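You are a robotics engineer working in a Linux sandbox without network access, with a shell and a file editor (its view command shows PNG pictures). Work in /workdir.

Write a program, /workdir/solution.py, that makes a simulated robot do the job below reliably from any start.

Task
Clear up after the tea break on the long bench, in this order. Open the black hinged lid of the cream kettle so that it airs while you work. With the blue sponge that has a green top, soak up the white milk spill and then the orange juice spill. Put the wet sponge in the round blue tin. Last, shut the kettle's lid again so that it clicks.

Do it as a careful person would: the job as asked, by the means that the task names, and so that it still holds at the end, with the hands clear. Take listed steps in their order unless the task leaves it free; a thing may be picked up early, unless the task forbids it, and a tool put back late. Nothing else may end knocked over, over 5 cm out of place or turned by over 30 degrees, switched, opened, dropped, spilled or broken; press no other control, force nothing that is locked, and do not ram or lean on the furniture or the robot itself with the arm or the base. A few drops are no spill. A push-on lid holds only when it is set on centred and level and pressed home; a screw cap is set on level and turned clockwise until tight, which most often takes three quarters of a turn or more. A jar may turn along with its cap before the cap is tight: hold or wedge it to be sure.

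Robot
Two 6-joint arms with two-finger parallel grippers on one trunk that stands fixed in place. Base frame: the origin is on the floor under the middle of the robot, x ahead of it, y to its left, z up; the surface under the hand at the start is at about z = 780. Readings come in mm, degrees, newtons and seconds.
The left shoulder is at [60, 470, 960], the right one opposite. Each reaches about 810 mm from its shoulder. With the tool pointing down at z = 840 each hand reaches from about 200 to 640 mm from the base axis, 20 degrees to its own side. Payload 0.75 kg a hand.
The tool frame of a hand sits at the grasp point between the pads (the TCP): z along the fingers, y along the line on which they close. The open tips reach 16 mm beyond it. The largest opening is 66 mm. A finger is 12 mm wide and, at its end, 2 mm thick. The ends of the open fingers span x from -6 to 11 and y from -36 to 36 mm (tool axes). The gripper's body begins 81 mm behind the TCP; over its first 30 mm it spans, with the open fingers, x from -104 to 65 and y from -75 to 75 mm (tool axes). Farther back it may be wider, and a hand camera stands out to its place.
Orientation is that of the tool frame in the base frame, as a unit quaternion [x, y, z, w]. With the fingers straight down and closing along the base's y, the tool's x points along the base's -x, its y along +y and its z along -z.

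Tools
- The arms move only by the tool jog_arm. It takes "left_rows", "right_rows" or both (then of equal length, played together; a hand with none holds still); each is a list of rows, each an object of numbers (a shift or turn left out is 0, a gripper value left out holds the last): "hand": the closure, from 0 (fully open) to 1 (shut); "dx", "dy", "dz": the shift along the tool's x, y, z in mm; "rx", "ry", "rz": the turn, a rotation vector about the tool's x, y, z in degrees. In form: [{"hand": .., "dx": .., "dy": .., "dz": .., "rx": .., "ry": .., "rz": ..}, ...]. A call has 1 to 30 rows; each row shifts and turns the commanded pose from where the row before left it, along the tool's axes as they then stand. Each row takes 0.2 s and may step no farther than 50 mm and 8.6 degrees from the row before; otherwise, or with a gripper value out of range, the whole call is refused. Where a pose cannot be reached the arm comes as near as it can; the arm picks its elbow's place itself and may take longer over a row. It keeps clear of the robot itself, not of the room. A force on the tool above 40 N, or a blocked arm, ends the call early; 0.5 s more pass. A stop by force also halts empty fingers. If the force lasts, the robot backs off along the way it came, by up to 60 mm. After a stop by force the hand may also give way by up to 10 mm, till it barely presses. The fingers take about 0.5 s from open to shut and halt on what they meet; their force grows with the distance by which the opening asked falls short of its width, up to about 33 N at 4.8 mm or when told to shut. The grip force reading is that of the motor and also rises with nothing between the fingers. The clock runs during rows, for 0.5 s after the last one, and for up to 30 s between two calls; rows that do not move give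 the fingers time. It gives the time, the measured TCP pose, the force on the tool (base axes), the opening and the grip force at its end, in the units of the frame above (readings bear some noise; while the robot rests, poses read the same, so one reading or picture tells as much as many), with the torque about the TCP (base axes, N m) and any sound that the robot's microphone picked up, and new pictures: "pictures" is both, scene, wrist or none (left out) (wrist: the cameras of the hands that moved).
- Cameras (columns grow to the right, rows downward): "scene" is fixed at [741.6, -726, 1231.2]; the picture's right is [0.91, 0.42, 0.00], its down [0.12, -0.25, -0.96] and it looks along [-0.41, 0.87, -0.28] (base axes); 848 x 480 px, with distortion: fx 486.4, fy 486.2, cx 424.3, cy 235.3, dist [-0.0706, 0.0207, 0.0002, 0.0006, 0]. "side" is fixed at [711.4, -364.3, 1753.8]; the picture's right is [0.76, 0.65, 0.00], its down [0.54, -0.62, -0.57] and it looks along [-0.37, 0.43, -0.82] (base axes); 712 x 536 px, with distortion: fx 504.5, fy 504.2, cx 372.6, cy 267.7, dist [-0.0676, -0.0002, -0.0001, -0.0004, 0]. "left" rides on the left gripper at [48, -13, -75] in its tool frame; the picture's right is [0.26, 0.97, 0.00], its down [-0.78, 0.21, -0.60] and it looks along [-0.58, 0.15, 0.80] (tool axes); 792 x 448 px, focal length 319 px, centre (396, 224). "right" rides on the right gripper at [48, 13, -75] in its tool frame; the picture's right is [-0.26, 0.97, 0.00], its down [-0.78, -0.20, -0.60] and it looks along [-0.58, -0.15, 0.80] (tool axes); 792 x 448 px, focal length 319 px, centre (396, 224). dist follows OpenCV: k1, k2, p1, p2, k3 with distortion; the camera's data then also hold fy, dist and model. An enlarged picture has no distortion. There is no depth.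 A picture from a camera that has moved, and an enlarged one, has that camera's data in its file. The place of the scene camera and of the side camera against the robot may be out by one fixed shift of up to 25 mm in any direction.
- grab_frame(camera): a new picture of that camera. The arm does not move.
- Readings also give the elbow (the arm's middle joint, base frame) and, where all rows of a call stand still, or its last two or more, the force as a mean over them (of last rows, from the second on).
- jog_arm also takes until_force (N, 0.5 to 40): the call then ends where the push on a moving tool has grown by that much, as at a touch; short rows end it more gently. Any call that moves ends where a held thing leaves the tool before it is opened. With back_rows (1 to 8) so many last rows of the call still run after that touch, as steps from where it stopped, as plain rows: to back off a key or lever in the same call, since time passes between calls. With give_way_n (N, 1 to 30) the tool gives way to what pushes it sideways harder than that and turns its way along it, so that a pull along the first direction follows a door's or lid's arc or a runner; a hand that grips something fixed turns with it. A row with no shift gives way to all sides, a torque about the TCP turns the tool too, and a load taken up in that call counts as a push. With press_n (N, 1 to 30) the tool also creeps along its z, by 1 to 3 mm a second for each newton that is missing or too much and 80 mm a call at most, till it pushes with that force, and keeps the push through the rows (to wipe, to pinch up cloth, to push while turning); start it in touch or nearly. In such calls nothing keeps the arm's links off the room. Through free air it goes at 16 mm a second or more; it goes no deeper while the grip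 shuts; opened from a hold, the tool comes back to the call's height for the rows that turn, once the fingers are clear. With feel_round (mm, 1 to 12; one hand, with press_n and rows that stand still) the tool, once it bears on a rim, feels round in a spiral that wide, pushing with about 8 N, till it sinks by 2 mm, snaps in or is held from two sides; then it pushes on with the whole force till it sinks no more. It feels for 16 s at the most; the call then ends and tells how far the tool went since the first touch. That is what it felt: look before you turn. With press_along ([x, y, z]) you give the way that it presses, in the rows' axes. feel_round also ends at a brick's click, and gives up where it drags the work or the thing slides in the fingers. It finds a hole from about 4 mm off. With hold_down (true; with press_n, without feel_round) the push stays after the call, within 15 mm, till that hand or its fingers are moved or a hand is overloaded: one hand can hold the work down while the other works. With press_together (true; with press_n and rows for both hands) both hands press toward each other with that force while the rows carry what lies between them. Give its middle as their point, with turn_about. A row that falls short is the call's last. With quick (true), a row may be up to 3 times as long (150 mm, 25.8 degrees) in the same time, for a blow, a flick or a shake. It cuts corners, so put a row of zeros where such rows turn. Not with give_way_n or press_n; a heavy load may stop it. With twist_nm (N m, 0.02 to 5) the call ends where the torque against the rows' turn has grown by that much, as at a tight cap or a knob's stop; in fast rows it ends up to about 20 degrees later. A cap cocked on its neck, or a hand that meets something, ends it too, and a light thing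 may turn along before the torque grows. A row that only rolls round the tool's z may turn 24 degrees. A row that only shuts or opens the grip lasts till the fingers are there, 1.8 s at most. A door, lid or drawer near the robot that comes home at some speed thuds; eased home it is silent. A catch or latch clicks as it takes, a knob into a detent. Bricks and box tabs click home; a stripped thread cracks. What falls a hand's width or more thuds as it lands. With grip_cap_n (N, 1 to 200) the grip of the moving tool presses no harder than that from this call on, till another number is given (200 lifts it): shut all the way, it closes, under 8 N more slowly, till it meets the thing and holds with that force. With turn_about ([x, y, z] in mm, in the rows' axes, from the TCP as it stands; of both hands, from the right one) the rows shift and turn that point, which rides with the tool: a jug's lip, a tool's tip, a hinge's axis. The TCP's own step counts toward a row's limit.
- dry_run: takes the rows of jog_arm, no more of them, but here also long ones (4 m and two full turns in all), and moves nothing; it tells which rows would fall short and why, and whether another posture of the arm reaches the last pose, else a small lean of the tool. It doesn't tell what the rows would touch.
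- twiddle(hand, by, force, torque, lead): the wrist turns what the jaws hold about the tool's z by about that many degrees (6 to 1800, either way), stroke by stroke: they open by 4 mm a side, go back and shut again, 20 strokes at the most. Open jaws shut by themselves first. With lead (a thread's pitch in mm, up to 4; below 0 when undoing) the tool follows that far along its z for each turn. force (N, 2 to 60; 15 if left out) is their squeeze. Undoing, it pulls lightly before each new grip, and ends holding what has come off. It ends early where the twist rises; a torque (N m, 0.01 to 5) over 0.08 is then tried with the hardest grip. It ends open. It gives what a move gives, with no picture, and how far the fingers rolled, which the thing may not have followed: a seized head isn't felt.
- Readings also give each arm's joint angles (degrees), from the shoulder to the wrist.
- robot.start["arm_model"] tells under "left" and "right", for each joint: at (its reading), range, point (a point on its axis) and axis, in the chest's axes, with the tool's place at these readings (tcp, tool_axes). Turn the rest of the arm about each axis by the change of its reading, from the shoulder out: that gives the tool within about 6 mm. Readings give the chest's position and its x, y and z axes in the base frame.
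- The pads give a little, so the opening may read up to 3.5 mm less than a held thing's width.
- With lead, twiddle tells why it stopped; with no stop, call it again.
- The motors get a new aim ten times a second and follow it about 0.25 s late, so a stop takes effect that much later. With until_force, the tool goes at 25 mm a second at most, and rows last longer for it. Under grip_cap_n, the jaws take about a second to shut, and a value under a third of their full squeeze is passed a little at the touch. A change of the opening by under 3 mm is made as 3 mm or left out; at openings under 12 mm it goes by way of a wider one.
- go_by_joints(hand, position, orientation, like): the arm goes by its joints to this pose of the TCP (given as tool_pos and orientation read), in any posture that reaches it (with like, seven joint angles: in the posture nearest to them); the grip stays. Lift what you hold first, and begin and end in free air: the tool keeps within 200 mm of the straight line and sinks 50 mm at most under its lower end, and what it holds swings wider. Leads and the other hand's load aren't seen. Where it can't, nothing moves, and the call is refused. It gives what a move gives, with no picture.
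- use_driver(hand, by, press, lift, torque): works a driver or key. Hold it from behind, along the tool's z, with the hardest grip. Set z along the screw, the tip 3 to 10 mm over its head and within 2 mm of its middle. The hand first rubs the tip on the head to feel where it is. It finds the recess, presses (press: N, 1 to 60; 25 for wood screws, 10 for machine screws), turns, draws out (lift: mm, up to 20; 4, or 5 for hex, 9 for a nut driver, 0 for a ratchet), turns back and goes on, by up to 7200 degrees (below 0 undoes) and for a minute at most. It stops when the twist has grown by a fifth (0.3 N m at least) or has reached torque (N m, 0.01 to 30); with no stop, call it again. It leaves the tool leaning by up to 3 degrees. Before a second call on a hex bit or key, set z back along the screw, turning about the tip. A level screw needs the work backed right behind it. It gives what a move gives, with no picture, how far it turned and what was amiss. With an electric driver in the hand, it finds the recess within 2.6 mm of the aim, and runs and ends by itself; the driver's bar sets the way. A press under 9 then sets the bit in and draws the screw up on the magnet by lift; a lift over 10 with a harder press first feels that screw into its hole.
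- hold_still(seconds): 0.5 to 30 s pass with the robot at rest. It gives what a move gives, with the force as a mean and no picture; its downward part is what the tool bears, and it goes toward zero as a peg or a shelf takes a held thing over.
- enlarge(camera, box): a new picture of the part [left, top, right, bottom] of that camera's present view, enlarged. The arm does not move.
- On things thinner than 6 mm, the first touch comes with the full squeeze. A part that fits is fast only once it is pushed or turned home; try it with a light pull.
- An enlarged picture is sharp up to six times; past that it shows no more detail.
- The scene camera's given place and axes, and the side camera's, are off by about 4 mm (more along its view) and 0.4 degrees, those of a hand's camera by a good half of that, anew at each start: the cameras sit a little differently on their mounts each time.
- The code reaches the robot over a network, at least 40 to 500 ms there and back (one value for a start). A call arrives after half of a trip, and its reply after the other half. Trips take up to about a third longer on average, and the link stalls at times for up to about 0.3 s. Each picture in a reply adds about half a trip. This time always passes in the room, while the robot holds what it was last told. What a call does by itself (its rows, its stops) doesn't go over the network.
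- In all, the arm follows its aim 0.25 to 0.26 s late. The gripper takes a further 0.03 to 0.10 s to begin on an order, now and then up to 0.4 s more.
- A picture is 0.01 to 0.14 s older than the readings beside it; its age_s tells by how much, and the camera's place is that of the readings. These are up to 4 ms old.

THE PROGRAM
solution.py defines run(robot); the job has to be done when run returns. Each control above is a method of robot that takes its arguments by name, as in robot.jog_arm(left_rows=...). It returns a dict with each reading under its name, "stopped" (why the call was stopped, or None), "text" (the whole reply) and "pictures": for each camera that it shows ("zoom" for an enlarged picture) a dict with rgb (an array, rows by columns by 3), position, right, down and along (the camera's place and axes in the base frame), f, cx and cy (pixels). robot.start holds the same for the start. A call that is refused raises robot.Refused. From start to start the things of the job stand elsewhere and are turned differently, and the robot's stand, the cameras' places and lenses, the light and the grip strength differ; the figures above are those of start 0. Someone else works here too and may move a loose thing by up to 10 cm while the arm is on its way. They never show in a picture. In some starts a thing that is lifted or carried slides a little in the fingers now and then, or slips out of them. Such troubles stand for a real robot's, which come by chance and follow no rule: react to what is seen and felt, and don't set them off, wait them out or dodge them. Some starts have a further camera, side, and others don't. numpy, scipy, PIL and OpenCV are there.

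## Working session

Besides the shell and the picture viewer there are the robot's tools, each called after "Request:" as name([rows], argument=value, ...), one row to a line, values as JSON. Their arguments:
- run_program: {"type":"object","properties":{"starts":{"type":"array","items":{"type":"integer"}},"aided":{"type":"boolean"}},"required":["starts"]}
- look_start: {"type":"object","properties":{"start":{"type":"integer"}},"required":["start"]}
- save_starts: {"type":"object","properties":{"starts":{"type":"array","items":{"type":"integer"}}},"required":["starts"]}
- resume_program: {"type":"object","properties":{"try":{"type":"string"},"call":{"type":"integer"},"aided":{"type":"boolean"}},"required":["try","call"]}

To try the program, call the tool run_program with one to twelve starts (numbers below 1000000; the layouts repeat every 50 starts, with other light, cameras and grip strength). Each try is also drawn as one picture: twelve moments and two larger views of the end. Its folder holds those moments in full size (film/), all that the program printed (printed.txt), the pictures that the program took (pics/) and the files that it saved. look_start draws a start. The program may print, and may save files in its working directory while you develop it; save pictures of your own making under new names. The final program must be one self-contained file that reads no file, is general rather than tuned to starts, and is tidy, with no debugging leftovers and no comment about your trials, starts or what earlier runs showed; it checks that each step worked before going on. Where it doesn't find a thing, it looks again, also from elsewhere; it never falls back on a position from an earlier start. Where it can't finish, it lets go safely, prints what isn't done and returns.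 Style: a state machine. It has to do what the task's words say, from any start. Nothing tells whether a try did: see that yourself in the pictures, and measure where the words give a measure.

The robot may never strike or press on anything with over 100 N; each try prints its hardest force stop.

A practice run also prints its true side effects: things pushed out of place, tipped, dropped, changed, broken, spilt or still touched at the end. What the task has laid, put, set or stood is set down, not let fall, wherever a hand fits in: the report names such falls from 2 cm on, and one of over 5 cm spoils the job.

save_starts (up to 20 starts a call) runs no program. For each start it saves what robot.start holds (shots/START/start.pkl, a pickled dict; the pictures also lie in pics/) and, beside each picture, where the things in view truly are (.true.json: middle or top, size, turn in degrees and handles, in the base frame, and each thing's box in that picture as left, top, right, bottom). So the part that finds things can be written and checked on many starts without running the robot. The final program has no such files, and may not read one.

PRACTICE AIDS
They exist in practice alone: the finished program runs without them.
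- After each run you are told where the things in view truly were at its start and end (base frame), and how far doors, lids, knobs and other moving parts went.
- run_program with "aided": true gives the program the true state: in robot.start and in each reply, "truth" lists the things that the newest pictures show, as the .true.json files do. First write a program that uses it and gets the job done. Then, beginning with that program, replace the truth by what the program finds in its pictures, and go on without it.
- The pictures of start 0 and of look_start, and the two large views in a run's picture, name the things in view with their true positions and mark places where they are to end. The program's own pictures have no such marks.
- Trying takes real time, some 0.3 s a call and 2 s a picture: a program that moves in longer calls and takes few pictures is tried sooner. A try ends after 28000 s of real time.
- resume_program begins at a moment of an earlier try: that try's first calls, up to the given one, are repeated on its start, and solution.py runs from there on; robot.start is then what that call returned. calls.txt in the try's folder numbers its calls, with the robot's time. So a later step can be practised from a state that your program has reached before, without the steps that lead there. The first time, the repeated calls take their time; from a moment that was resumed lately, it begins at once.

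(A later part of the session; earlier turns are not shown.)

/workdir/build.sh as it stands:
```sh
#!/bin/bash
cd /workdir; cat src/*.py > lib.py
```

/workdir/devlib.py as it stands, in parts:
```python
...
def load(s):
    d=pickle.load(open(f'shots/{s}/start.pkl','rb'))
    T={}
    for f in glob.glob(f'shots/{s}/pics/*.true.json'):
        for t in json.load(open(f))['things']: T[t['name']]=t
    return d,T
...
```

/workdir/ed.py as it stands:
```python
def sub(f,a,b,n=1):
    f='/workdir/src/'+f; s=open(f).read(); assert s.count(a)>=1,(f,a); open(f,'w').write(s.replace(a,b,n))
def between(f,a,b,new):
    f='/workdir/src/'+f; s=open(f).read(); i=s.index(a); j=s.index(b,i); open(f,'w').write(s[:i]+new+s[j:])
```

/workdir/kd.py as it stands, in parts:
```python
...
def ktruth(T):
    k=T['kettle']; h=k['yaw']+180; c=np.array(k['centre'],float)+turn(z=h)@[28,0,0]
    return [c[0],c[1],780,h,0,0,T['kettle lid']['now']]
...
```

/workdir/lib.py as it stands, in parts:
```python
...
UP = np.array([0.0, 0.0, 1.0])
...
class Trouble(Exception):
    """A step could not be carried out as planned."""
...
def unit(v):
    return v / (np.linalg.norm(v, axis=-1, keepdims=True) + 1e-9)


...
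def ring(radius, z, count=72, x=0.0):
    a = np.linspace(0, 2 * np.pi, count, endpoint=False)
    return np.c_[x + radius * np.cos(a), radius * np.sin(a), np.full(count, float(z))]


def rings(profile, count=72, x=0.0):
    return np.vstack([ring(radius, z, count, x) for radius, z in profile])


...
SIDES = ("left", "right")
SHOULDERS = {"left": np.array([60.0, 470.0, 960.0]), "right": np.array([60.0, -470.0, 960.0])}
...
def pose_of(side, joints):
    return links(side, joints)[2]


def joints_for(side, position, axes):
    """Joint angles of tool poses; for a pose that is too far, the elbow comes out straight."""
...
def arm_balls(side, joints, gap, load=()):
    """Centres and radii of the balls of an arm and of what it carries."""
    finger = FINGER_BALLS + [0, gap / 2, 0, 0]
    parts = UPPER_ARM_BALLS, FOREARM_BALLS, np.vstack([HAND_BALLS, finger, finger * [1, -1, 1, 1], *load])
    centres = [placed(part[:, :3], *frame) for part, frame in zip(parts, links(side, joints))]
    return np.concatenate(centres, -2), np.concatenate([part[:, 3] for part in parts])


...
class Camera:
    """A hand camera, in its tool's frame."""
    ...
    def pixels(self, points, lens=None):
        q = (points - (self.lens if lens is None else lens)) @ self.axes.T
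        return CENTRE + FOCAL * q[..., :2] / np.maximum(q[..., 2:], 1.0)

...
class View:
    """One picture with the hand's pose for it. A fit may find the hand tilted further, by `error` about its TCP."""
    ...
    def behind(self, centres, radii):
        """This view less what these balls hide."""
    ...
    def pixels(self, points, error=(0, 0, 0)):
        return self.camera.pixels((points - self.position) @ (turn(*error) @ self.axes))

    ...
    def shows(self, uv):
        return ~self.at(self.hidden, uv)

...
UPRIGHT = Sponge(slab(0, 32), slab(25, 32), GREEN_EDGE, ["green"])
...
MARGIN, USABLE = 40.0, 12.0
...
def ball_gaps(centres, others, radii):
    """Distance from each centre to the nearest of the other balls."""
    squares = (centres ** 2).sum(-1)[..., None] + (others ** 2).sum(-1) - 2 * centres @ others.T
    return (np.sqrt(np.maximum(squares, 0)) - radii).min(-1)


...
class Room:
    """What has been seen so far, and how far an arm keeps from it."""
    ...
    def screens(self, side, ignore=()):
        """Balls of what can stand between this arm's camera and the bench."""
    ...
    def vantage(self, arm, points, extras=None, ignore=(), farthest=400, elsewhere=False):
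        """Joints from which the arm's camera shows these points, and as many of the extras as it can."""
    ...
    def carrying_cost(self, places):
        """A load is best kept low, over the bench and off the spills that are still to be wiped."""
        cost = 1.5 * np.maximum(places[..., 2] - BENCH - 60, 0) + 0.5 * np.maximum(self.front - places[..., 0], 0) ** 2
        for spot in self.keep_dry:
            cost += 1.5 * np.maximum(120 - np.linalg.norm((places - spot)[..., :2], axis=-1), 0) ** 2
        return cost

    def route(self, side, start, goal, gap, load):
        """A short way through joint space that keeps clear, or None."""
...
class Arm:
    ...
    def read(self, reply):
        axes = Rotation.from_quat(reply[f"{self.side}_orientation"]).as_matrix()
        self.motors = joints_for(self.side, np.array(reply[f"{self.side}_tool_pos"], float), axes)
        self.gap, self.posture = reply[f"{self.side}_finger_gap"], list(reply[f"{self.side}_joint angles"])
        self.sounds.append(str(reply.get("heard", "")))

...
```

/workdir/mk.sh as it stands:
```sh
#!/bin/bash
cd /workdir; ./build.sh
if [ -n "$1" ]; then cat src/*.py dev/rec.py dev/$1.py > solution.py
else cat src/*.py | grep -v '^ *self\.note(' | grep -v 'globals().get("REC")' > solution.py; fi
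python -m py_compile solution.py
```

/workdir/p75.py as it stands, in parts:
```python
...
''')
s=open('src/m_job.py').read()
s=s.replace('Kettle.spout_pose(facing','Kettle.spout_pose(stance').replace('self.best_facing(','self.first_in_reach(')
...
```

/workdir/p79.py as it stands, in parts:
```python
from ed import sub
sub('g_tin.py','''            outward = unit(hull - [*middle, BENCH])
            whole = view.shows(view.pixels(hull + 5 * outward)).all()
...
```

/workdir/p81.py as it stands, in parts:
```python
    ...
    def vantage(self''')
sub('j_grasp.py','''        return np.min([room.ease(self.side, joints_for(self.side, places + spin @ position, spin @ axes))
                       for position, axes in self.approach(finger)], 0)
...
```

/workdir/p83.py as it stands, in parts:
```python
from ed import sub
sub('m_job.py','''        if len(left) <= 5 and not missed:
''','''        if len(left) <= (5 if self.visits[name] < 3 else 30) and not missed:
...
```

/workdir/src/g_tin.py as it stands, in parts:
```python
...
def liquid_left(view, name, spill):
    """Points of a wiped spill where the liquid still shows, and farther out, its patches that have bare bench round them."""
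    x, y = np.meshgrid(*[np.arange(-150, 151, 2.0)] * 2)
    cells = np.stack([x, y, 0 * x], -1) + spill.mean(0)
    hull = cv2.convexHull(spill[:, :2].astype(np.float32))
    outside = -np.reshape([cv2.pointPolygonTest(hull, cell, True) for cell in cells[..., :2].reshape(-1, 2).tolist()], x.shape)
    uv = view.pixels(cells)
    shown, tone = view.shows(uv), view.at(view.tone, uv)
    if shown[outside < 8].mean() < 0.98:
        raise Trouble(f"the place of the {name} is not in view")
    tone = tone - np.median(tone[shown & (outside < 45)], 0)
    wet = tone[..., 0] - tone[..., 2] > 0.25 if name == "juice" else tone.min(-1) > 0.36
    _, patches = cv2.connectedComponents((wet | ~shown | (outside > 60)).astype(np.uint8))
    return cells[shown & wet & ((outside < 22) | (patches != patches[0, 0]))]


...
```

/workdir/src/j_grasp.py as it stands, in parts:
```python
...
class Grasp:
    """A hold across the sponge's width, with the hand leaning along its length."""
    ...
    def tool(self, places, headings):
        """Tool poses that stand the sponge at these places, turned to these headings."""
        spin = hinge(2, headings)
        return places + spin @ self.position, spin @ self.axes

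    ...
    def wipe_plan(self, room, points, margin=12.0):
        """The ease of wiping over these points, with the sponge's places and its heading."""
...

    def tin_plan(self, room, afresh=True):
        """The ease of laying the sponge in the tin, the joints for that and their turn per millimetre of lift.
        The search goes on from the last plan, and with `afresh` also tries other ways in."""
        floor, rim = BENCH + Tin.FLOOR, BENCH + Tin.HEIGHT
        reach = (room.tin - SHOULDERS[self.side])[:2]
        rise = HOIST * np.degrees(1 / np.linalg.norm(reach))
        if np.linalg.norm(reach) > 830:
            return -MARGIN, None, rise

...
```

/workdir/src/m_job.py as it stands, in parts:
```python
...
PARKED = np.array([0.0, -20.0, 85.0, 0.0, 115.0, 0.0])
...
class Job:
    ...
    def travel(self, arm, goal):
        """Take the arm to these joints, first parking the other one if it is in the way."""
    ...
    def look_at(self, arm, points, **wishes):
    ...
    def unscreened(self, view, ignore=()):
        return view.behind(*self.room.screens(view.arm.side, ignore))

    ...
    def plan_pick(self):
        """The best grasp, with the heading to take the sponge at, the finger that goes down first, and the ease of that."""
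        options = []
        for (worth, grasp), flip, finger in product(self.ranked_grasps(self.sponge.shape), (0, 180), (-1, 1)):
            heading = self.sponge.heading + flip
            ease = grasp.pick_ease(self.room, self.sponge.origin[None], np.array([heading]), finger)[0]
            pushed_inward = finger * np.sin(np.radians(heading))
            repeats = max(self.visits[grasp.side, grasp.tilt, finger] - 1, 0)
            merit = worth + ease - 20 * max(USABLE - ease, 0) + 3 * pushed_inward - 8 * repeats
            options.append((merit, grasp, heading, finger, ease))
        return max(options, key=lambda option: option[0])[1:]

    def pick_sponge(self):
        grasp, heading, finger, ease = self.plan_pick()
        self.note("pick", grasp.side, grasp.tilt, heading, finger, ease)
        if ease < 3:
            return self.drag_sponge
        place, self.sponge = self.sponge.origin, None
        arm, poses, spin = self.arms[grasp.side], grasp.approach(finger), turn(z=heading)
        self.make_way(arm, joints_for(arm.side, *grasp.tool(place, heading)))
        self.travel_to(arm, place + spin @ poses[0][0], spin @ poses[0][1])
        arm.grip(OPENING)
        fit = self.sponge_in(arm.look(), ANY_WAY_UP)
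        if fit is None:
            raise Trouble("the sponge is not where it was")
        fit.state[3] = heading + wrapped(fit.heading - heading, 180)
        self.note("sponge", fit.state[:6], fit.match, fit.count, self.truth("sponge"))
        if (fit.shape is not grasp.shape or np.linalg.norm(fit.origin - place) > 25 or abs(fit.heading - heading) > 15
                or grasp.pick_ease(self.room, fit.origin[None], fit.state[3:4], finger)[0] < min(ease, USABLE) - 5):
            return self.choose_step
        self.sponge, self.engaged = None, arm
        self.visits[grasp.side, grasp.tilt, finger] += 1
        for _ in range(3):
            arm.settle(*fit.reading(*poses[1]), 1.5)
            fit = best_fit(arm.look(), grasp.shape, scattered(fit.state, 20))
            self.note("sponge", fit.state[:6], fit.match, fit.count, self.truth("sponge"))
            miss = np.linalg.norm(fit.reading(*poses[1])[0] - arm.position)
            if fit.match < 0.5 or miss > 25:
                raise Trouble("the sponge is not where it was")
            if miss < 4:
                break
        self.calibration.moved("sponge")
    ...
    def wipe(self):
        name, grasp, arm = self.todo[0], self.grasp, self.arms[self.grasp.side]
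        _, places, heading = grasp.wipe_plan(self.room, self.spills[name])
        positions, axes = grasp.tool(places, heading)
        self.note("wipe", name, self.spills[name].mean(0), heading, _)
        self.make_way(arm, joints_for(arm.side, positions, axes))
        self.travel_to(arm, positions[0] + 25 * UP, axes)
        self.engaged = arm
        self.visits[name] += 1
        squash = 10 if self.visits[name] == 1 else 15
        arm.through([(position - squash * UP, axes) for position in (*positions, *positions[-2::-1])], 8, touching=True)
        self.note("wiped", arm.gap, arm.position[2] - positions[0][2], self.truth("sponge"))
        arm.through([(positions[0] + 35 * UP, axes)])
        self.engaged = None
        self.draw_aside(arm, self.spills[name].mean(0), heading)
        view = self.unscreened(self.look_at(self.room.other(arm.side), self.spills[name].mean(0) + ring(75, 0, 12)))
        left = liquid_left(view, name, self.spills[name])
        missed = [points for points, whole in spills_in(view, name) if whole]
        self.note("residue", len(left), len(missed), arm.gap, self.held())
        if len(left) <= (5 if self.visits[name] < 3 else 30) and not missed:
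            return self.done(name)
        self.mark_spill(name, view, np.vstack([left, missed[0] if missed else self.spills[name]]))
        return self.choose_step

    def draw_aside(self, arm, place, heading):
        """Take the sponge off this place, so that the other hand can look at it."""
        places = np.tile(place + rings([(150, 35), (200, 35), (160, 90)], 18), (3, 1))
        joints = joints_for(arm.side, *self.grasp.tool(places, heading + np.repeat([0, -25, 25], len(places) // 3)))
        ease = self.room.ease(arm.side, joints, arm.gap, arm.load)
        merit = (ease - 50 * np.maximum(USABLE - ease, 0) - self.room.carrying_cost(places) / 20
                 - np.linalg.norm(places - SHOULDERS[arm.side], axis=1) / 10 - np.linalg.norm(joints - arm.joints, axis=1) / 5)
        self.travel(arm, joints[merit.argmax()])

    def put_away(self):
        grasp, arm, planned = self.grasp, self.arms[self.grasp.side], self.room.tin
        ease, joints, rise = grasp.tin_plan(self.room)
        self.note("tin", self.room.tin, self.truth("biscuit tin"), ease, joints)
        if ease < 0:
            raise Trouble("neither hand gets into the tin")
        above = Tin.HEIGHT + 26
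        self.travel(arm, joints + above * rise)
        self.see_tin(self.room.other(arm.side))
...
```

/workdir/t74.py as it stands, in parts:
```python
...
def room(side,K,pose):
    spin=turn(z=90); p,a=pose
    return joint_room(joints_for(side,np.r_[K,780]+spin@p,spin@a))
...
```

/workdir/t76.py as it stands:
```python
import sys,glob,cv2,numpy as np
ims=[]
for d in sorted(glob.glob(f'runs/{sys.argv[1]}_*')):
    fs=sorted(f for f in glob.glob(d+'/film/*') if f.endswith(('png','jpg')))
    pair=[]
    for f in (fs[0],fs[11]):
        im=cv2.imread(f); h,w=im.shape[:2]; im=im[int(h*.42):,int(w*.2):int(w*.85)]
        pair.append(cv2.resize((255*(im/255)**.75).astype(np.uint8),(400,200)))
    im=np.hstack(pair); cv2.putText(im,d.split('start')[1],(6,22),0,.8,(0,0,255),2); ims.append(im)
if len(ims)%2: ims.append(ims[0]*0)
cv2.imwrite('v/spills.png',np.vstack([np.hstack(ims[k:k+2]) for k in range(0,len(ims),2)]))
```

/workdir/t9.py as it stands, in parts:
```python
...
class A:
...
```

Request:
run_program(starts=[3003,3107,3211,3314,3418,3523,3627,3731,3835,3939,4044,4149])

```text
start 3003: the program ran to its end; ended at 277 s after 107 calls; force stops 0; side effects: sponge was let fall 3 cm into its place; picture: runs/055_start3003/film.png
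truly, at the start (base frame, mm): kettle lid middle [331.0, -303.0, 979.0], turned to -0.0 degrees (shut 0.0, open 82.0); sponge middle [288.0, 104.0, 796.0]; biscuit tin middle [590.0, -89.0, 822.0], turned -6.0 degrees; kettle middle [330.0, -331.0, 878.0], turned -90.0 degrees; old television middle [622.0, 590.0, 1272.0], turned -90.0 degrees; kettle switch middle [233.0, -355.0, 802.0], turned to -0.0 degrees (shut 0.0, open 14.0); yellow pot middle [350.0, -490.0, 830.0], turned -180.0 degrees
truly, at the end (base frame, mm): kettle lid middle [331.0, -305.0, 979.0], turned to -0.0 degrees (shut 0.0, open 82.0); sponge middle [625.0, -103.0, 800.0]; biscuit tin middle [590.0, -89.0, 822.0], turned -6.0 degrees; old television middle [622.0, 590.0, 1272.0], turned -90.0 degrees; yellow pot middle [350.0, -490.0, 830.0], turned -180.0 degrees; kettle middle [331.0, -333.0, 878.0], turned -88.0 degrees; kettle switch middle [236.0, -360.0, 802.0], turned to 0.0 degrees (shut 0.0, open 14.0)
truly, parts that move: kettle lid turns from 0 (shut) to 82 (open) degrees: -0 at the start, -0 to 81.9 on the way, -0 at the end; kettle switch turns from 0 (shut) to 14 (open) degrees: -0 at the start, -0 to -0 on the way, 0 at the end
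All done.

start 3107: the program ran to its end; ended at 330 s after 123 calls; force stops 0; side effects: none; picture: runs/055_start3107/film.png
truly, at the start (base frame, mm): kettle lid middle [331.0, -153.0, 979.0], turned to -0.0 degrees (shut 0.0, open 82.0); sponge middle [246.0, 297.0, 796.0]; biscuit tin middle [575.0, -21.0, 822.0], turned 125.0 degrees; kettle middle [330.0, -181.0, 878.0], turned -90.0 degrees; kettle switch middle [233.0, -205.0, 802.0], turned to -0.0 degrees (shut 0.0, open 14.0); yellow pot middle [350.0, -340.0, 830.0], turned -180.0 degrees
truly, at the end (base frame, mm): kettle lid middle [331.0, -154.0, 979.0], turned to -0.0 degrees (shut 0.0, open 82.0); sponge middle [571.0, -19.0, 800.0]; biscuit tin middle [575.0, -21.0, 822.0], turned 125.0 degrees; yellow pot middle [350.0, -340.0, 830.0], turned -180.0 degrees; old television middle [622.0, 740.0, 1272.0], turned -90.0 degrees
truly, parts that move: kettle lid turns from 0 (shut) to 82 (open) degrees: -0 at the start, -0 to 81.9 on the way, -0 at the end; kettle switch turns from 0 (shut) to 14 (open) degrees: -0 at the start, -0 to -0 on the way, 0 at the end
All done.

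start 3211: the program ran to its end; ended at 373 s after 134 calls; force stops 0; side effects: none; picture: runs/055_start3211/film.png
truly, at the start (base frame, mm): kettle lid middle [330.0, -304.0, 979.0], turned to -0.0 degrees (shut 0.0, open 82.0); sponge middle [295.0, 264.0, 796.0]; biscuit tin middle [582.0, -288.0, 822.0], turned -10.0 degrees; kettle middle [330.0, -332.0, 878.0], turned -90.0 degrees; old television middle [623.0, 590.0, 1272.0], turned -90.0 degrees; kettle switch middle [233.0, -356.0, 802.0], turned to -0.0 degrees (shut 0.0, open 14.0); yellow pot middle [350.0, -490.0, 830.0], turned 180.0 degrees
truly, at the end (base frame, mm): kettle lid middle [330.0, -304.0, 979.0], turned to -0.0 degrees (shut 0.0, open 82.0); sponge middle [572.0, -271.0, 800.0]; biscuit tin middle [582.0, -288.0, 822.0], turned -10.0 degrees; old television middle [623.0, 590.0, 1272.0], turned -90.0 degrees; yellow pot middle [350.0, -490.0, 830.0], turned 180.0 degrees; kettle middle [330.0, -332.0, 878.0], turned -89.0 degrees; kettle switch middle [234.0, -357.0, 802.0], turned to 0.0 degrees (shut 0.0, open 14.0)
truly, parts that move: kettle lid turns from 0 (shut) to 82 (open) degrees: -0 at the start, -0 to 82 on the way, -0 at the end; kettle switch turns from 0 (shut) to 14 (open) degrees: -0 at the start, -0 to -0 on the way, 0 at the end
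All done.

start 3314: the program ran to its end; ended at 628 s after 210 calls; force stops 0; side effects: none; picture: runs/055_start3314/film.png
truly, at the start (base frame, mm): kettle lid middle [380.0, -404.0, 979.0], turned to -0.0 degrees (shut 0.0, open 82.0); sponge middle [294.0, 160.0, 796.0]; biscuit tin middle [636.0, -227.0, 822.0], turned -106.0 degrees; kettle middle [380.0, -432.0, 878.0], turned -90.0 degrees; kettle switch middle [283.0, -456.0, 802.0], turned to -0.0 degrees (shut 0.0, open 14.0); old television middle [673.0, 490.0, 1272.0], turned -90.0 degrees; yellow pot middle [400.0, -590.0, 830.0], turned 180.0 degrees
truly, at the end (base frame, mm): kettle lid middle [383.0, -457.0, 1036.0], turned to 81.9 degrees (shut 0.0, open 82.0); sponge middle [348.0, -18.0, 796.0]; biscuit tin middle [636.0, -227.0, 822.0], turned -106.0 degrees; kettle middle [381.0, -435.0, 878.0], turned -88.0 degrees; old television middle [673.0, 490.0, 1272.0], turned -90.0 degrees; kettle switch middle [286.0, -462.0, 802.0], turned to 0.0 degrees (shut 0.0, open 14.0); yellow pot middle [400.0, -590.0, 830.0], turned 180.0 degrees
truly, parts that move: kettle lid turns from 0 (shut) to 82 (open) degrees: -0 at the start, -0 to 81.9 on the way, 81.9 at the end; kettle switch turns from 0 (shut) to 14 (open) degrees: -0 at the start, -0 to -0 on the way, 0 at the end
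wipe: the place of the milk is not in view
wipe: the place of the milk is not in view
wipe: the place of the milk is not in view
wipe: the place of the milk is not in view
wipe: the place of the milk is not in view
wipe: the place of the milk is not in view
wipe: the place of the milk is not in view
wipe: the place of the milk is not in view
wipe: the place of the milk is not in view
wipe: the place of the milk is not in view
wipe: the place of the milk is not in view
wipe: the place of the milk is not in view
wipe: the place of the milk is not in view
wipe: the place of the milk is not in view
Not done: soak up the milk; soak up the juice; put the sponge in the tin; shut the kettle's lid

start 3418: the program ran to its end; ended at 418 s after 149 calls; force stops 0; side effects: sponge was let fall 2 cm into its place; picture: runs/055_start3418/film.png
truly, at the start (base frame, mm): kettle lid middle [330.0, -254.0, 979.0], turned to -0.0 degrees (shut 0.0, open 82.0); sponge middle [256.0, 211.0, 796.0]; biscuit tin middle [570.0, -163.0, 822.0], turned 121.0 degrees; kettle middle [330.0, -282.0, 878.0], turned -90.0 degrees; old television middle [623.0, 640.0, 1272.0], turned -90.0 degrees; kettle switch middle [233.0, -306.0, 802.0], turned to -0.0 degrees (shut 0.0, open 14.0); yellow pot middle [350.0, -440.0, 830.0], turned 180.0 degrees
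truly, at the end (base frame, mm): kettle lid middle [333.0, -252.0, 979.0], turned to -0.0 degrees (shut 0.0, open 82.0); sponge middle [538.0, -157.0, 800.0]; biscuit tin middle [570.0, -163.0, 822.0], turned 121.0 degrees; old television middle [623.0, 640.0, 1272.0], turned -90.0 degrees; yellow pot middle [350.0, -440.0, 830.0], turned 180.0 degrees; kettle middle [332.0, -280.0, 878.0], turned -89.0 degrees; kettle switch middle [236.0, -305.0, 802.0], turned to 0.0 degrees (shut 0.0, open 14.0)
truly, parts that move: kettle lid turns from 0 (shut) to 82 (open) degrees: -0 at the start, -0 to 82 on the way, -0 at the end; kettle switch turns from 0 (shut) to 14 (open) degrees: -0 at the start, -0 to -0 on the way, 0 at the end
All done.

start 3523: the program ran to its end; ended at 440 s after 142 calls; force stops 0; side effects: none; picture: runs/055_start3523/film.png
truly, at the start (base frame, mm): kettle lid middle [331.0, -153.0, 979.0], turned to -0.0 degrees (shut 0.0, open 82.0); sponge middle [270.0, 195.0, 796.0]; biscuit tin middle [595.0, -111.0, 822.0], turned 15.0 degrees; kettle middle [330.0, -181.0, 878.0], turned -90.0 degrees; kettle switch middle [233.0, -205.0, 802.0], turned to -0.0 degrees (shut 0.0, open 14.0); yellow pot middle [350.0, -340.0, 830.0], turned -180.0 degrees
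truly, at the end (base frame, mm): kettle lid middle [331.0, -154.0, 979.0], turned to -0.0 degrees (shut 0.0, open 82.0); sponge middle [598.0, -91.0, 800.0]; biscuit tin middle [595.0, -111.0, 822.0], turned 15.0 degrees; yellow pot middle [350.0, -340.0, 830.0], turned -180.0 degrees; old television middle [622.0, 740.0, 1272.0], turned -90.0 degrees
truly, parts that move: kettle lid turns from 0 (shut) to 82 (open) degrees: -0 at the start, -0 to 82 on the way, -0 at the end; kettle switch turns from 0 (shut) to 14 (open) degrees: -0 at the start, -0 to -0 on the way, 0 at the end
All done.

start 3627: the program ran to its end; ended at 363 s after 141 calls; force stops 0; side effects: none; picture: runs/055_start3627/film.png
truly, at the start (base frame, mm): kettle lid middle [380.0, -304.0, 979.0], turned to -0.0 degrees (shut 0.0, open 82.0); sponge middle [304.0, 251.0, 796.0]; biscuit tin middle [605.0, -241.0, 822.0], turned -174.0 degrees; kettle middle [380.0, -332.0, 878.0], turned -90.0 degrees; kettle switch middle [283.0, -356.0, 802.0], turned to -0.0 degrees (shut 0.0, open 14.0); old television middle [673.0, 590.0, 1272.0], turned -90.0 degrees; yellow pot middle [400.0, -490.0, 830.0], turned 180.0 degrees
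truly, at the end (base frame, mm): kettle lid middle [379.0, -305.0, 979.0], turned to -0.0 degrees (shut 0.0, open 82.0); sponge middle [593.0, -218.0, 800.0]; biscuit tin middle [605.0, -241.0, 822.0], turned -174.0 degrees; yellow pot middle [400.0, -490.0, 830.0], turned 180.0 degrees; kettle middle [380.0, -333.0, 878.0], turned -88.0 degrees; kettle switch middle [284.0, -360.0, 802.0], turned to 0.0 degrees (shut 0.0, open 14.0); old television middle [673.0, 590.0, 1272.0], turned -90.0 degrees
truly, parts that move: kettle lid turns from 0 (shut) to 82 (open) degrees: -0 at the start, -0 to 82 on the way, -0 at the end; kettle switch turns from 0 (shut) to 14 (open) degrees: -0 at the start, -0 to -0 on the way, 0 at the end
All done.

start 3731: the program ran to its end; ended at 393 s after 130 calls; force stops 0; side effects: none; picture: runs/055_start3731/film.png
truly, at the start (base frame, mm): kettle lid middle [330.0, -254.0, 979.0], turned to -0.0 degrees (shut 0.0, open 82.0); sponge middle [310.0, 88.0, 796.0]; biscuit tin middle [584.0, -235.0, 822.0], turned -176.0 degrees; kettle middle [330.0, -282.0, 878.0], turned -90.0 degrees; old television middle [623.0, 640.0, 1272.0], turned -90.0 degrees; kettle switch middle [233.0, -306.0, 802.0], turned to -0.0 degrees (shut 0.0, open 14.0); yellow pot middle [350.0, -440.0, 830.0], turned 180.0 degrees
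truly, at the end (base frame, mm): kettle lid middle [333.0, -255.0, 979.0], turned to -0.0 degrees (shut 0.0, open 82.0); sponge middle [575.0, -215.0, 800.0]; biscuit tin middle [584.0, -235.0, 822.0], turned -176.0 degrees; old television middle [623.0, 640.0, 1272.0], turned -90.0 degrees; yellow pot middle [350.0, -440.0, 830.0], turned 180.0 degrees; kettle middle [333.0, -283.0, 878.0], turned -89.0 degrees; kettle switch middle [237.0, -309.0, 802.0], turned to 0.0 degrees (shut 0.0, open 14.0)
truly, parts that move: kettle lid turns from 0 (shut) to 82 (open) degrees: -0 at the start, -0 to 82 on the way, -0 at the end; kettle switch turns from 0 (shut) to 14 (open) degrees: -0 at the start, -0 to -0 on the way, 0 at the end
All done.

start 3835: the program ran to its end; ended at 378 s after 139 calls; force stops 0; side effects: none; picture: runs/055_start3835/film.png
truly, at the start (base frame, mm): kettle lid middle [331.0, -253.0, 979.0], turned to -0.0 degrees (shut 0.0, open 82.0); sponge middle [277.0, 323.0, 796.0]; biscuit tin middle [583.0, -135.0, 822.0], turned 119.0 degrees; kettle middle [330.0, -281.0, 878.0], turned -90.0 degrees; old television middle [622.0, 640.0, 1272.0], turned -90.0 degrees; kettle switch middle [233.0, -305.0, 802.0], turned to -0.0 degrees (shut 0.0, open 14.0); yellow pot middle [350.0, -440.0, 830.0], turned -180.0 degrees
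truly, at the end (base frame, mm): kettle lid middle [331.0, -258.0, 979.0], turned to -0.0 degrees (shut 0.0, open 82.0); sponge middle [553.0, -141.0, 800.0]; biscuit tin middle [583.0, -135.0, 822.0], turned 119.0 degrees; yellow pot middle [350.0, -440.0, 830.0], turned -180.0 degrees; old television middle [622.0, 640.0, 1272.0], turned -90.0 degrees; kettle middle [332.0, -286.0, 878.0], turned -86.0 degrees; kettle switch middle [238.0, -316.0, 802.0], turned to 0.0 degrees (shut 0.0, open 14.0)
truly, parts that move: kettle lid turns from 0 (shut) to 82 (open) degrees: -0 at the start, -0 to 81.9 on the way, -0 at the end; kettle switch turns from 0 (shut) to 14 (open) degrees: -0 at the start, -0 to -0 on the way, 0 at the end
All done.

start 3939: the program ran to its end; ended at 406 s after 128 calls; force stops 0; side effects: none; picture: runs/055_start3939/film.png
truly, at the start (base frame, mm): kettle lid middle [330.0, -254.0, 979.0], turned to -0.0 degrees (shut 0.0, open 82.0); sponge middle [322.0, 241.0, 796.0]; biscuit tin middle [584.0, -158.0, 822.0], turned -83.0 degrees; kettle middle [330.0, -282.0, 878.0], turned -90.0 degrees; old television middle [623.0, 640.0, 1272.0], turned -90.0 degrees; kettle switch middle [233.0, -306.0, 802.0], turned to -0.0 degrees (shut 0.0, open 14.0); yellow pot middle [350.0, -440.0, 830.0], turned 180.0 degrees
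truly, at the end (base frame, mm): kettle lid middle [330.0, -256.0, 979.0], turned to -0.0 degrees (shut 0.0, open 82.0); sponge middle [544.0, -159.0, 800.0]; biscuit tin middle [584.0, -158.0, 822.0], turned -83.0 degrees; old television middle [623.0, 640.0, 1272.0], turned -90.0 degrees; yellow pot middle [350.0, -440.0, 830.0], turned 180.0 degrees; kettle middle [331.0, -284.0, 878.0], turned -88.0 degrees; kettle switch middle [235.0, -312.0, 802.0], turned to 0.0 degrees (shut 0.0, open 14.0)
truly, parts that move: kettle lid turns from 0 (shut) to 82 (open) degrees: -0 at the start, -0 to 81.9 on the way, -0 at the end; kettle switch turns from 0 (shut) to 14 (open) degrees: -0 at the start, -0 to -0 on the way, 0 at the end
All done.

start 4044: the program ran to its end; ended at 368 s after 140 calls; force stops 0; side effects: none; picture: runs/055_start4044/film.png
truly, at the start (base frame, mm): kettle lid middle [331.0, -253.0, 979.0], turned to -0.0 degrees (shut 0.0, open 82.0); sponge middle [382.0, 251.0, 796.0]; biscuit tin middle [567.0, -221.0, 822.0], turned 106.0 degrees; kettle middle [330.0, -281.0, 878.0], turned -90.0 degrees; old television middle [622.0, 640.0, 1272.0], turned -90.0 degrees; kettle switch middle [233.0, -305.0, 802.0], turned to -0.0 degrees (shut 0.0, open 14.0); yellow pot middle [350.0, -440.0, 830.0], turned -180.0 degrees
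truly, at the end (base frame, mm): kettle lid middle [331.0, -253.0, 979.0], turned to -0.0 degrees (shut 0.0, open 82.0); sponge middle [551.0, -214.0, 800.0]; biscuit tin middle [567.0, -221.0, 822.0], turned 106.0 degrees; yellow pot middle [350.0, -440.0, 830.0], turned -180.0 degrees; old television middle [622.0, 640.0, 1272.0], turned -90.0 degrees; kettle middle [331.0, -281.0, 878.0], turned -89.0 degrees; kettle switch middle [235.0, -307.0, 802.0], turned to 0.0 degrees (shut 0.0, open 14.0)
truly, parts that move: kettle lid turns from 0 (shut) to 82 (open) degrees: -0 at the start, -0 to 81.8 on the way, -0 at the end; kettle switch turns from 0 (shut) to 14 (open) degrees: -0 at the start, -0 to -0 on the way, 0 at the end
All done.

start 4149: the program ran to its end; ended at 410 s after 139 calls; force stops 0; side effects: none; picture: runs/055_start4149/film.png
truly, at the start (base frame, mm): kettle lid middle [330.0, -304.0, 979.0], turned to -0.0 degrees (shut 0.0, open 82.0); sponge middle [260.0, 184.0, 796.0]; biscuit tin middle [596.0, -118.0, 822.0], turned -170.0 degrees; kettle middle [330.0, -332.0, 878.0], turned -90.0 degrees; old television middle [623.0, 590.0, 1272.0], turned -90.0 degrees; kettle switch middle [233.0, -356.0, 802.0], turned to -0.0 degrees (shut 0.0, open 14.0); yellow pot middle [350.0, -490.0, 830.0], turned 180.0 degrees
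truly, at the end (base frame, mm): kettle lid middle [331.0, -304.0, 979.0], turned to -0.0 degrees (shut 0.0, open 82.0); sponge middle [603.0, -113.0, 800.0]; biscuit tin middle [596.0, -118.0, 822.0], turned -170.0 degrees; old television middle [623.0, 590.0, 1272.0], turned -90.0 degrees; yellow pot middle [350.0, -490.0, 830.0], turned 180.0 degrees; kettle middle [331.0, -332.0, 878.0], turned -89.0 degrees; kettle switch middle [234.0, -357.0, 802.0], turned to 0.0 degrees (shut 0.0, open 14.0)
truly, parts that move: kettle lid turns from 0 (shut) to 82 (open) degrees: -0 at the start, -0 to 81.9 on the way, -0 at the end; kettle switch turns from 0 (shut) to 14 (open) degrees: -0 at the start, -0 to -0 on the way, 0 at the end
All done.
```

```bash
cd /workdir; ls runs/055_start3314/pics | grep png | tr '\n' ' '; cat t34.py
```

```text
000_left.png 000_right.png 000_scene.png 000_side.png 004_right.png 008_right.png 010_right.png 018_right.png 024_right.png 029_right.png 036_right.png 041_right.png 044_left.png 048_right.png 051_left.png 054_left.png 058_left.png 062_left.png 065_left.png 082_left.png 084_left.png 086_left.png 090_right.png 094_right.png 098_right.png 100_right.png 102_right.png 117_left.png 127_left.png 137_left.png 147_left.png 156_left.png 165_left.png 174_left.png 184_left.png 193_left.png 202_left.png 211_left.png 220_left.png 229_left.png 238_left.png 246_right.png 248_right.png 250_right.png import pickle,sys,numpy as np,cv2
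ims=[]
for a in sys.argv[1:]:
    run,ids=a.split(':'); log=pickle.load(open(f'runs/{run}/log.pkl','rb'))
    for i in map(int,ids.split(',')):
        while 'pictures' not in log[i][1]: i-=1
        im=(255*(list(log[i][2]['pictures'].values())[0]['rgb'][...,::-1]/255)**.6).astype(np.uint8).copy()
        cv2.putText(im,f'{run[4:]} {i}',(8,24),0,.8,(0,0,255),2); ims.append(cv2.resize(im,(528,299)))
while len(ims)%3: ims.append(ims[0]*0)
cv2.imwrite('v/a.png',np.vstack([np.hstack(ims[k:k+3]) for k in range(0,len(ims),3)]))
```

```bash
cd /workdir; cat > t86.py <<'E'
import sys,cv2,numpy as np
run=sys.argv[1]; ims=[]
for n in sys.argv[2:]:
    im=cv2.imread(f'runs/{run}/pics/{n}.png'); im=(255*(im/255)**.7).astype(np.uint8); cv2.putText(im,n,(8,24),0,.8,(0,0,255),2); ims.append(cv2.resize(im,(528,299)))
while len(ims)%3: ims.append(ims[0]*0)
cv2.imwrite('v/a.png',np.vstack([np.hstack(ims[k:k+3]) for k in range(0,len(ims),3)]))
E
python t86.py 055_start3314 044_left 048_right 051_left 117_left 127_left 238_left; ./mk.sh d2; cp solution.py sol_056.py
```

```text
(no output)
```

View /workdir/v/a.png

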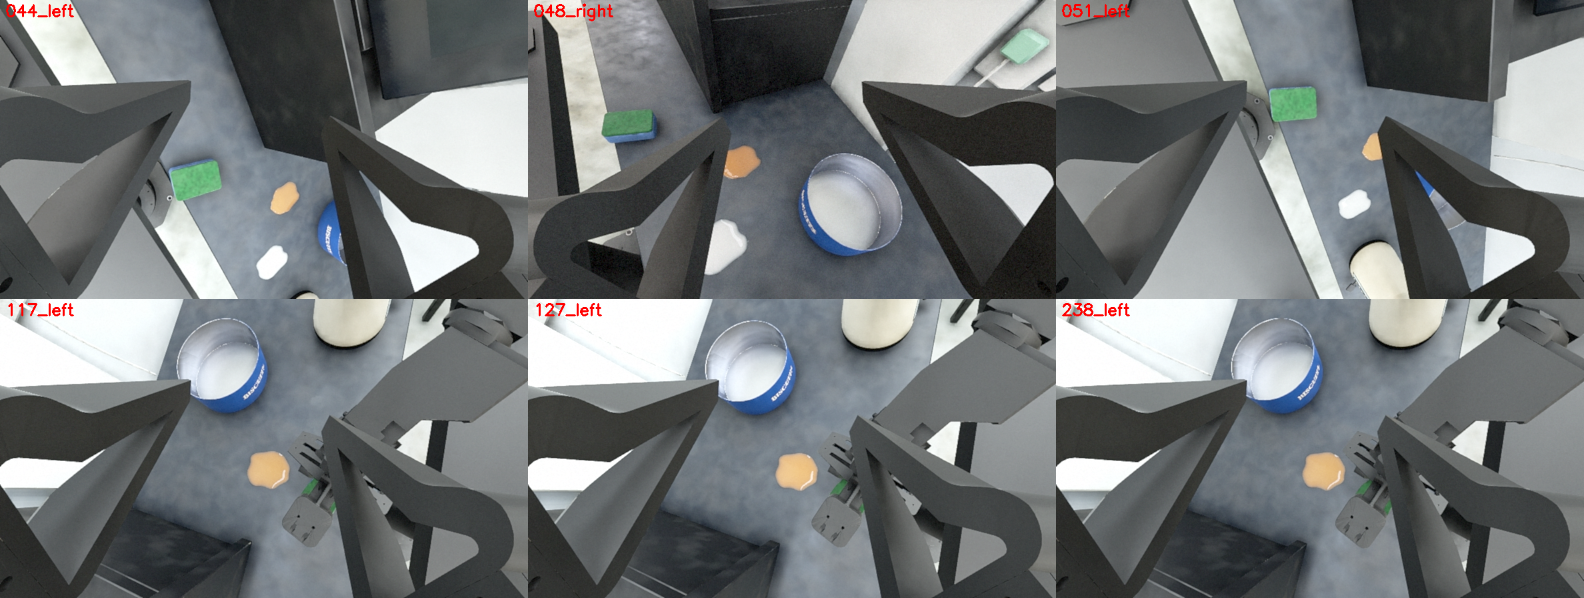

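Request:
run_program(starts=[3314])

```text
start 3314: the program ran to its end; ended at 608 s after 208 calls; force stops 0; side effects: none; picture: runs/056_start3314/film.png
truly, at the start (base frame, mm): kettle lid middle [380.0, -404.0, 979.0], turned to -0.0 degrees (shut 0.0, open 82.0); sponge middle [294.0, 160.0, 796.0]; biscuit tin middle [636.0, -227.0, 822.0], turned -106.0 degrees; kettle middle [380.0, -432.0, 878.0], turned -90.0 degrees; kettle switch middle [283.0, -456.0, 802.0], turned to -0.0 degrees (shut 0.0, open 14.0); old television middle [673.0, 490.0, 1272.0], turned -90.0 degrees; yellow pot middle [400.0, -590.0, 830.0], turned 180.0 degrees
truly, at the end (base frame, mm): kettle lid middle [381.0, -455.0, 1036.0], turned to 81.9 degrees (shut 0.0, open 82.0); sponge middle [355.0, 9.0, 796.0]; biscuit tin middle [636.0, -227.0, 822.0], turned -106.0 degrees; kettle middle [380.0, -433.0, 878.0], turned -89.0 degrees; old television middle [673.0, 490.0, 1272.0], turned -90.0 degrees; kettle switch middle [284.0, -458.0, 802.0], turned to 0.0 degrees (shut 0.0, open 14.0); yellow pot middle [400.0, -590.0, 830.0], turned 180.0 degrees
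truly, parts that move: kettle lid turns from 0 (shut) to 82 (open) degrees: -0 at the start, -0 to 81.9 on the way, 81.9 at the end; kettle switch turns from 0 (shut) to 14 (open) degrees: -0 at the start, -0 to -0 on the way, 0 at the end
wipe: the place of the milk is not in view
wipe: the place of the milk is not in view
wipe: the place of the milk is not in view
wipe: the place of the milk is not in view
wipe: the place of the milk is not in view
wipe: the place of the milk is not in view
wipe: the place of the milk is not in view
wipe: the place of the milk is not in view
wipe: the place of the milk is not in view
wipe: the place of the milk is not in view
wipe: the place of the milk is not in view
wipe: the place of the milk is not in view
wipe: the place of the milk is not in view
wipe: the place of the milk is not in view
Not done: soak up the milk; soak up the juice; put the sponge in the tin; shut the kettle's lid
```

```bash
cd /workdir; sed -n '1,/def one/p' t9.py; sed -n 60,84p src/b_kin.py; grep -E "pick |wipe |over|stock" runs/056_start3314/notes.txt | grep -v TROUBLE | head -12 | cut -c1-150
```

```text
from kd import *
import time,sys
from multiprocessing import Pool
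class A:
    def __init__(s,side): s.side=side; s.joints=np.array([0.,-20,85,0,115,0]); s.gap=66; s.load=(); s.bumps=0
    def balls(s): return arm_balls(s.side,s.joints,66)
def one(s):
    """Joint angles of tool poses; for a pose that is too far, the elbow comes out straight."""
    wrist = position - HAND * axes[..., 2] - SHOULDERS[side]
    upper, span = np.linalg.norm(UPPER_ARM), np.linalg.norm(wrist, axis=-1)
    crank = np.arctan2(UPPER_ARM[0], UPPER_ARM[2])
    at_shoulder = np.arccos(np.clip((upper ** 2 + span ** 2 - FOREARM ** 2) / (2 * upper * span), -1, 1))
    at_elbow = np.arccos(np.clip((upper ** 2 + FOREARM ** 2 - span ** 2) / (2 * upper * FOREARM), -1, 1))
    yaw, lift, bend = np.degrees([np.arctan2(wrist[..., 1], wrist[..., 0]),
                                  np.arccos(wrist[..., 2] / span) - at_shoulder - crank, np.pi - at_elbow + crank])
    m = np.swapaxes(hinge(2, yaw) @ hinge(1, lift + bend), -1, -2) @ axes
    twist, pitch, roll = np.degrees([np.arctan2(m[..., 1, 2], m[..., 0, 2]), np.arccos(np.clip(m[..., 2, 2], -1, 1)),
                                     np.arctan2(m[..., 2, 1], -m[..., 2, 0])])
    return np.stack(np.broadcast_arrays(yaw, lift, bend, twist, pitch, roll), -1)


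def joint_room(joints):
    """Degrees left to the nearest end of a range; below zero the pose is out of reach."""
    return np.minimum(joints - JOINTS_LOW, JOINTS_HIGH - joints).min(-1)


def arm_balls(side, joints, gap, load=()):
    """Centres and radii of the balls of an arm and of what it carries."""
    finger = FINGER_BALLS + [0, gap / 2, 0, 0]
    parts = UPPER_ARM_BALLS, FOREARM_BALLS, np.vstack([HAND_BALLS, finger, finger * [1, -1, 1, 1], *load])
    centres = [placed(part[:, :3], *frame) for part, frame in zip(parts, links(side, joints))]
    return np.concatenate(centres, -2), np.concatenate([part[:, 3] for part in parts])
[30] 66s stock l {juice: [70, 364], milk: [-36, 205]} T None S [-113 540] C None 
[33] 74s stock r {juice: [96, 386], milk: [-9, 234]} T [247 177] S [-94 576] C [92 550] 
[35] 78s stock l {juice: [92, 387], milk: [-9, 237]} T [247 177] S [-92 552] C [90 549] 
[37] 84s pick left 0 166.66 1 40.00 
[50] 111s over [344.2 51.8 780 ] 60 
[66] 149s pick right 30 56.74 1 40.00 
[69] 159s pick right 15 57.02 1 40.00 
[79] 184s wipe milk [372.7 -158.7 780 ] 44.87 39.00 
[88] 217s wipe milk [372.7 -158.7 780 ] 44.87 39.00 
[97] 246s wipe milk [372.7 -158.7 780 ] 44.87 39.00 
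[105] 273s wipe milk [372.7 -158.7 780 ] 44.87 39.00 
[113] 299s wipe milk [372.7 -158.7 780 ] 44.87 39.00 
```

```bash
cd /workdir; cat > p84.py <<'E'
from ed import sub
sub('g_tin.py','''    if shown[outside < 8].mean() < 0.98:
        raise Trouble(f"the place of the {name} is not in view")
''','')
sub('m_job.py','''        self.draw_aside(arm, self.spills[name].mean(0), heading)
        view = self.unscreened(self.look_at(self.room.other(arm.side), self.spills[name].mean(0) + ring(75, 0, 12)))
''','''        view = self.spill_view(arm, name, heading)
''')
s=open('src/m_job.py').read()
a=s.index('    def draw_aside('); b=s.index('    def put_away(')
s=s[:a]+'''    def spill_view(self, arm, name, heading):
        """Take the sponge off a spill and let the other hand look at it; both try elsewhere until all of it shows."""
        other, spill = self.room.other(arm.side), self.spills[name]
        middle = spill.mean(0)
        for tries in range(5):
            self.travel(arm, self.grasp.aside(self.room, middle, heading, elsewhere=tries > 0))
            view = self.unscreened(self.look_at(other, middle + ring(75, 0, 12), elsewhere=tries > 0))
            if view.shows(view.pixels(spill + 10 * unit(spill - middle))).mean() > 0.99 - 0.02 * tries:
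                return view
        raise Trouble(f"the place of the {name} does not come into view")

'''+s[b:]
open('src/m_job.py','w').write(s)
sub('j_grasp.py','''    def tin_plan(self''','''    def aside(self, room, place, heading, elsewhere=False):
        """Joints that take the sponge off this place, with the arm out of the other hand's line of sight to it."""
        arm = room.arms[self.side]
        places = np.tile(place + rings([(150, 35), (200, 35), (260, 35), (160, 90), (160, 170)], 18), (5, 1))
        joints = joints_for(self.side, *self.tool(places, heading + np.repeat([0, -25, 25, -55, 55], len(places) // 5)))
        ease = room.ease(self.side, joints, arm.gap, self.load)
        eye = (place + SHOULDERS[room.other(self.side).side]) / 2 + 400 * UP
        centres, radii = arm_balls(self.side, joints, arm.gap, self.load)
        sight = (ball_gaps(centres, np.linspace(place, eye, 12), np.linspace(85, 0, 12)) - radii).min(-1)
        merit = (ease - 50 * np.maximum(USABLE - ease, 0) + 2 * np.minimum(sight, 10) - room.carrying_cost(places) / 20
                 - np.linalg.norm(places - SHOULDERS[self.side], axis=1) / 10 - np.linalg.norm(joints - arm.joints, axis=1) / 5)
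        if elsewhere:
            merit -= np.maximum(90 - np.linalg.norm(pose_of(self.side, joints)[0] - arm.position, axis=1), 0)
        return joints[merit.argmax()]

    def tin_plan(self''')
E
PYTHONPATH=. python p84.py; ./build.sh; cat > t87.py <<'E'
exec(open('t9.py').read().split('def one')[0])
class B(A):
    def __init__(s,side): A.__init__(s,side); s.camera=Camera(side); s.offsets=np.zeros(6)
    position=property(lambda s: pose_of(s.side,s.joints)[0]); axes=property(lambda s: pose_of(s.side,s.joints)[1]); motors=property(lambda s:s.joints)
    def balls(s): return arm_balls(s.side,s.joints,s.gap,s.load)
def old(g,room,place,heading,elsewhere=False):
    arm=room.arms[g.side]
    places = np.tile(place + rings([(150, 35), (200, 35), (160, 90)], 18), (3, 1))
    joints = joints_for(arm.side, *g.tool(places, heading + np.repeat([0, -25, 25], len(places) // 3)))
    ease = room.ease(arm.side, joints, arm.gap, arm.load)
    merit = (ease - 50 * np.maximum(USABLE - ease, 0) - room.carrying_cost(places) / 20
             - np.linalg.norm(places - SHOULDERS[arm.side], axis=1) / 10 - np.linalg.norm(joints - arm.joints, axis=1) / 5)
    return joints[merit.argmax()]
BLANK=np.zeros((448,792,3),np.uint8)
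def one(s):
    d,T=load(s); out=[]; rng=np.random.default_rng(s)
    for side in SIDES:
      for name,off in (('milk',[-8,235,0]),('juice',[100,387,0])):
        arms={k:B(k) for k in SIDES}; room=Room(arms); room.kettle=np.array(ktruth(T)); room.kettle[6]=82; K=room.kettle[:3]
        room.tin=np.r_[T['biscuit tin']['centre'][:2],780.]; room.cabinet=np.r_[K[:2]+[93,545],780]; room.front=K[0]-68
        room.keep_dry=[K+[100,387,0]] if name=='milk' else []
        c=K+off; spill=c+rings([(48,0),(40,0),(30,0),(15,0)],24); tl=rng.choice(Grasp.TILTS); g=Grasp(side,UPRIGHT,tl)
        e,places,h=g.wipe_plan(room,spill)
        if e<USABLE: continue
        res=[]
        for f in (old,Grasp.aside):
            arm,other=arms[side],room.other(side); arm.load=g.load; arm.gap=50; arm.joints=joints_for(side,*g.tool(places[0]+35*UP,h)); other.joints=PARKED
            seq=[]
            for tries in range(3 if f is Grasp.aside else 1):
                q=f(g,room,c,h,elsewhere=tries>0); ok=room.route(side,arm.joints,q,50,g.load) is not None if f is Grasp.aside else True
                arm.joints=q; other.joints=room.vantage(other,c+ring(75,0,12),elsewhere=tries>0)
                v=View(other,BLANK).behind(*room.screens(other.side))
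                seq.append(round(v.shows(v.pixels(spill+10*unit(spill-c))).mean(),2) if ok else -1)
                if seq[-1]>.99-.02*tries: break
            res.append(seq)
        out.append((s,side,name,int(tl),res[0][0],res[1],(arm.position-c).round().astype(int).tolist()))
    return out
R=sum(Pool(2).map(one,range(50)),[])
print(len(R),'old bad',sum(r[4]<=.98 for r in R),'new first bad',sum(len(r[5])>1 for r in R))
for r in R:
    if r[4]<=.98 or len(r[5])>1: print(r)
P=np.array([r[6] for r in R]); print('height',np.percentile(P[:,2],[0,50,75,90,100]),'x',np.percentile(P[:,0],[0,10,50,90,100]))
E
export OMP_NUM_THREADS=1 OPENBLAS_NUM_THREADS=1; time python t87.py 2>&1 | sed 's/np.float64//g' | tail -40
```

```text
138 old bad 4 new first bad 0
(8, 'right', 'milk', 15, (0.4), [(1.0)], [123, -103, 199])
(14, 'right', 'milk', 40, (0.74), [(1.0)], [116, -100, 199])
(19, 'right', 'milk', 30, (0.79), [(1.0)], [118, -104, 199])
(27, 'right', 'milk', 15, (0.78), [(1.0)], [122, -103, 199])
height [ 60.   64.  195.8 199.  199. ] x [-164.  -135.9  -44.   118.6  141. ]
real	3m22.618s
user	4m9.996s
sys	1m49.143s
```

```bash
cd /workdir; cat > p85.py <<'E'
from ed import sub
sub('j_grasp.py','+ 2 * np.minimum(sight, 10) - room.carrying_cost(places) / 20','+ np.minimum(sight, 0) - room.carrying_cost(places) / 5')
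E
PYTHONPATH=. python p85.py; ./build.sh; sed -i 's/for f in (old,Grasp.aside):/for f in (Grasp.aside,):/; s/res\[0\]\[0\],res\[1\]/1.0,res[0]/' t87.py; cat >> t87.py <<'E'
print('high',[(r[0],r[1][0],r[2][0],r[6]) for r in R if r[6][2]>150])
E
export OMP_NUM_THREADS=1 OPENBLAS_NUM_THREADS=1; time python t87.py 2>&1 | sed 's/np.float64//g' | tail -40
```

```text
138 old bad 0 new first bad 0
height [ 60.  64.  64. 196. 199.] x [-154.  -137.3  -44.   123.   153. ]
high [(1, 'r', 'm', [117, -95, 196]), (2, 'r', 'm', [126, -101, 197]), (7, 'r', 'm', [114, -104, 196]), (8, 'r', 'm', [123, -103, 199]), (13, 'r', 'm', [117, -95, 196]), (15, 'r', 'm', [117, -95, 196]), (16, 'r', 'm', [114, -104, 196]), (18, 'r', 'm', [122, -103, 199]), (19, 'r', 'm', [118, -104, 199]), (20, 'r', 'm', [122, -103, 199]), (28, 'r', 'm', [122, -103, 199]), (34, 'r', 'm', [126, -101, 197]), (35, 'r', 'm', [117, -95, 196]), (36, 'r', 'm', [118, -104, 199]), (41, 'r', 'm', [117, -95, 196]), (43, 'r', 'm', [120, -99, 199]), (46, 'r', 'm', [122, -103, 199]), (48, 'r', 'm', [118, -102, 199])]
real	3m12.195s
user	3m54.919s
sys	1m51.422s
```

```bash
cd /workdir; cat > p86.py <<'E'
from ed import sub
sub('m_job.py','''        self.visits[grasp.side, grasp.tilt, finger] += 1
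''','')
sub('m_job.py','''        place, self.sponge = self.sponge.origin, None
''','''        self.visits[grasp.side, grasp.tilt, finger] += 1
        place, self.sponge = self.sponge.origin, None
''')
sub('m_job.py','self.visits[grasp.side, grasp.tilt, finger] - 1, 0)','self.visits[grasp.side, grasp.tilt, finger] - 2, 0)')
E
PYTHONPATH=. python p86.py; ./mk.sh; cp solution.py sol_final4.py; wc -l solution.py; awk 'length>130' solution.py; grep -nE "note\(|REC|truth|pickle|imwrite|draw_aside" solution.py; python t76.py 055
```

```text
1848 solution.py
```

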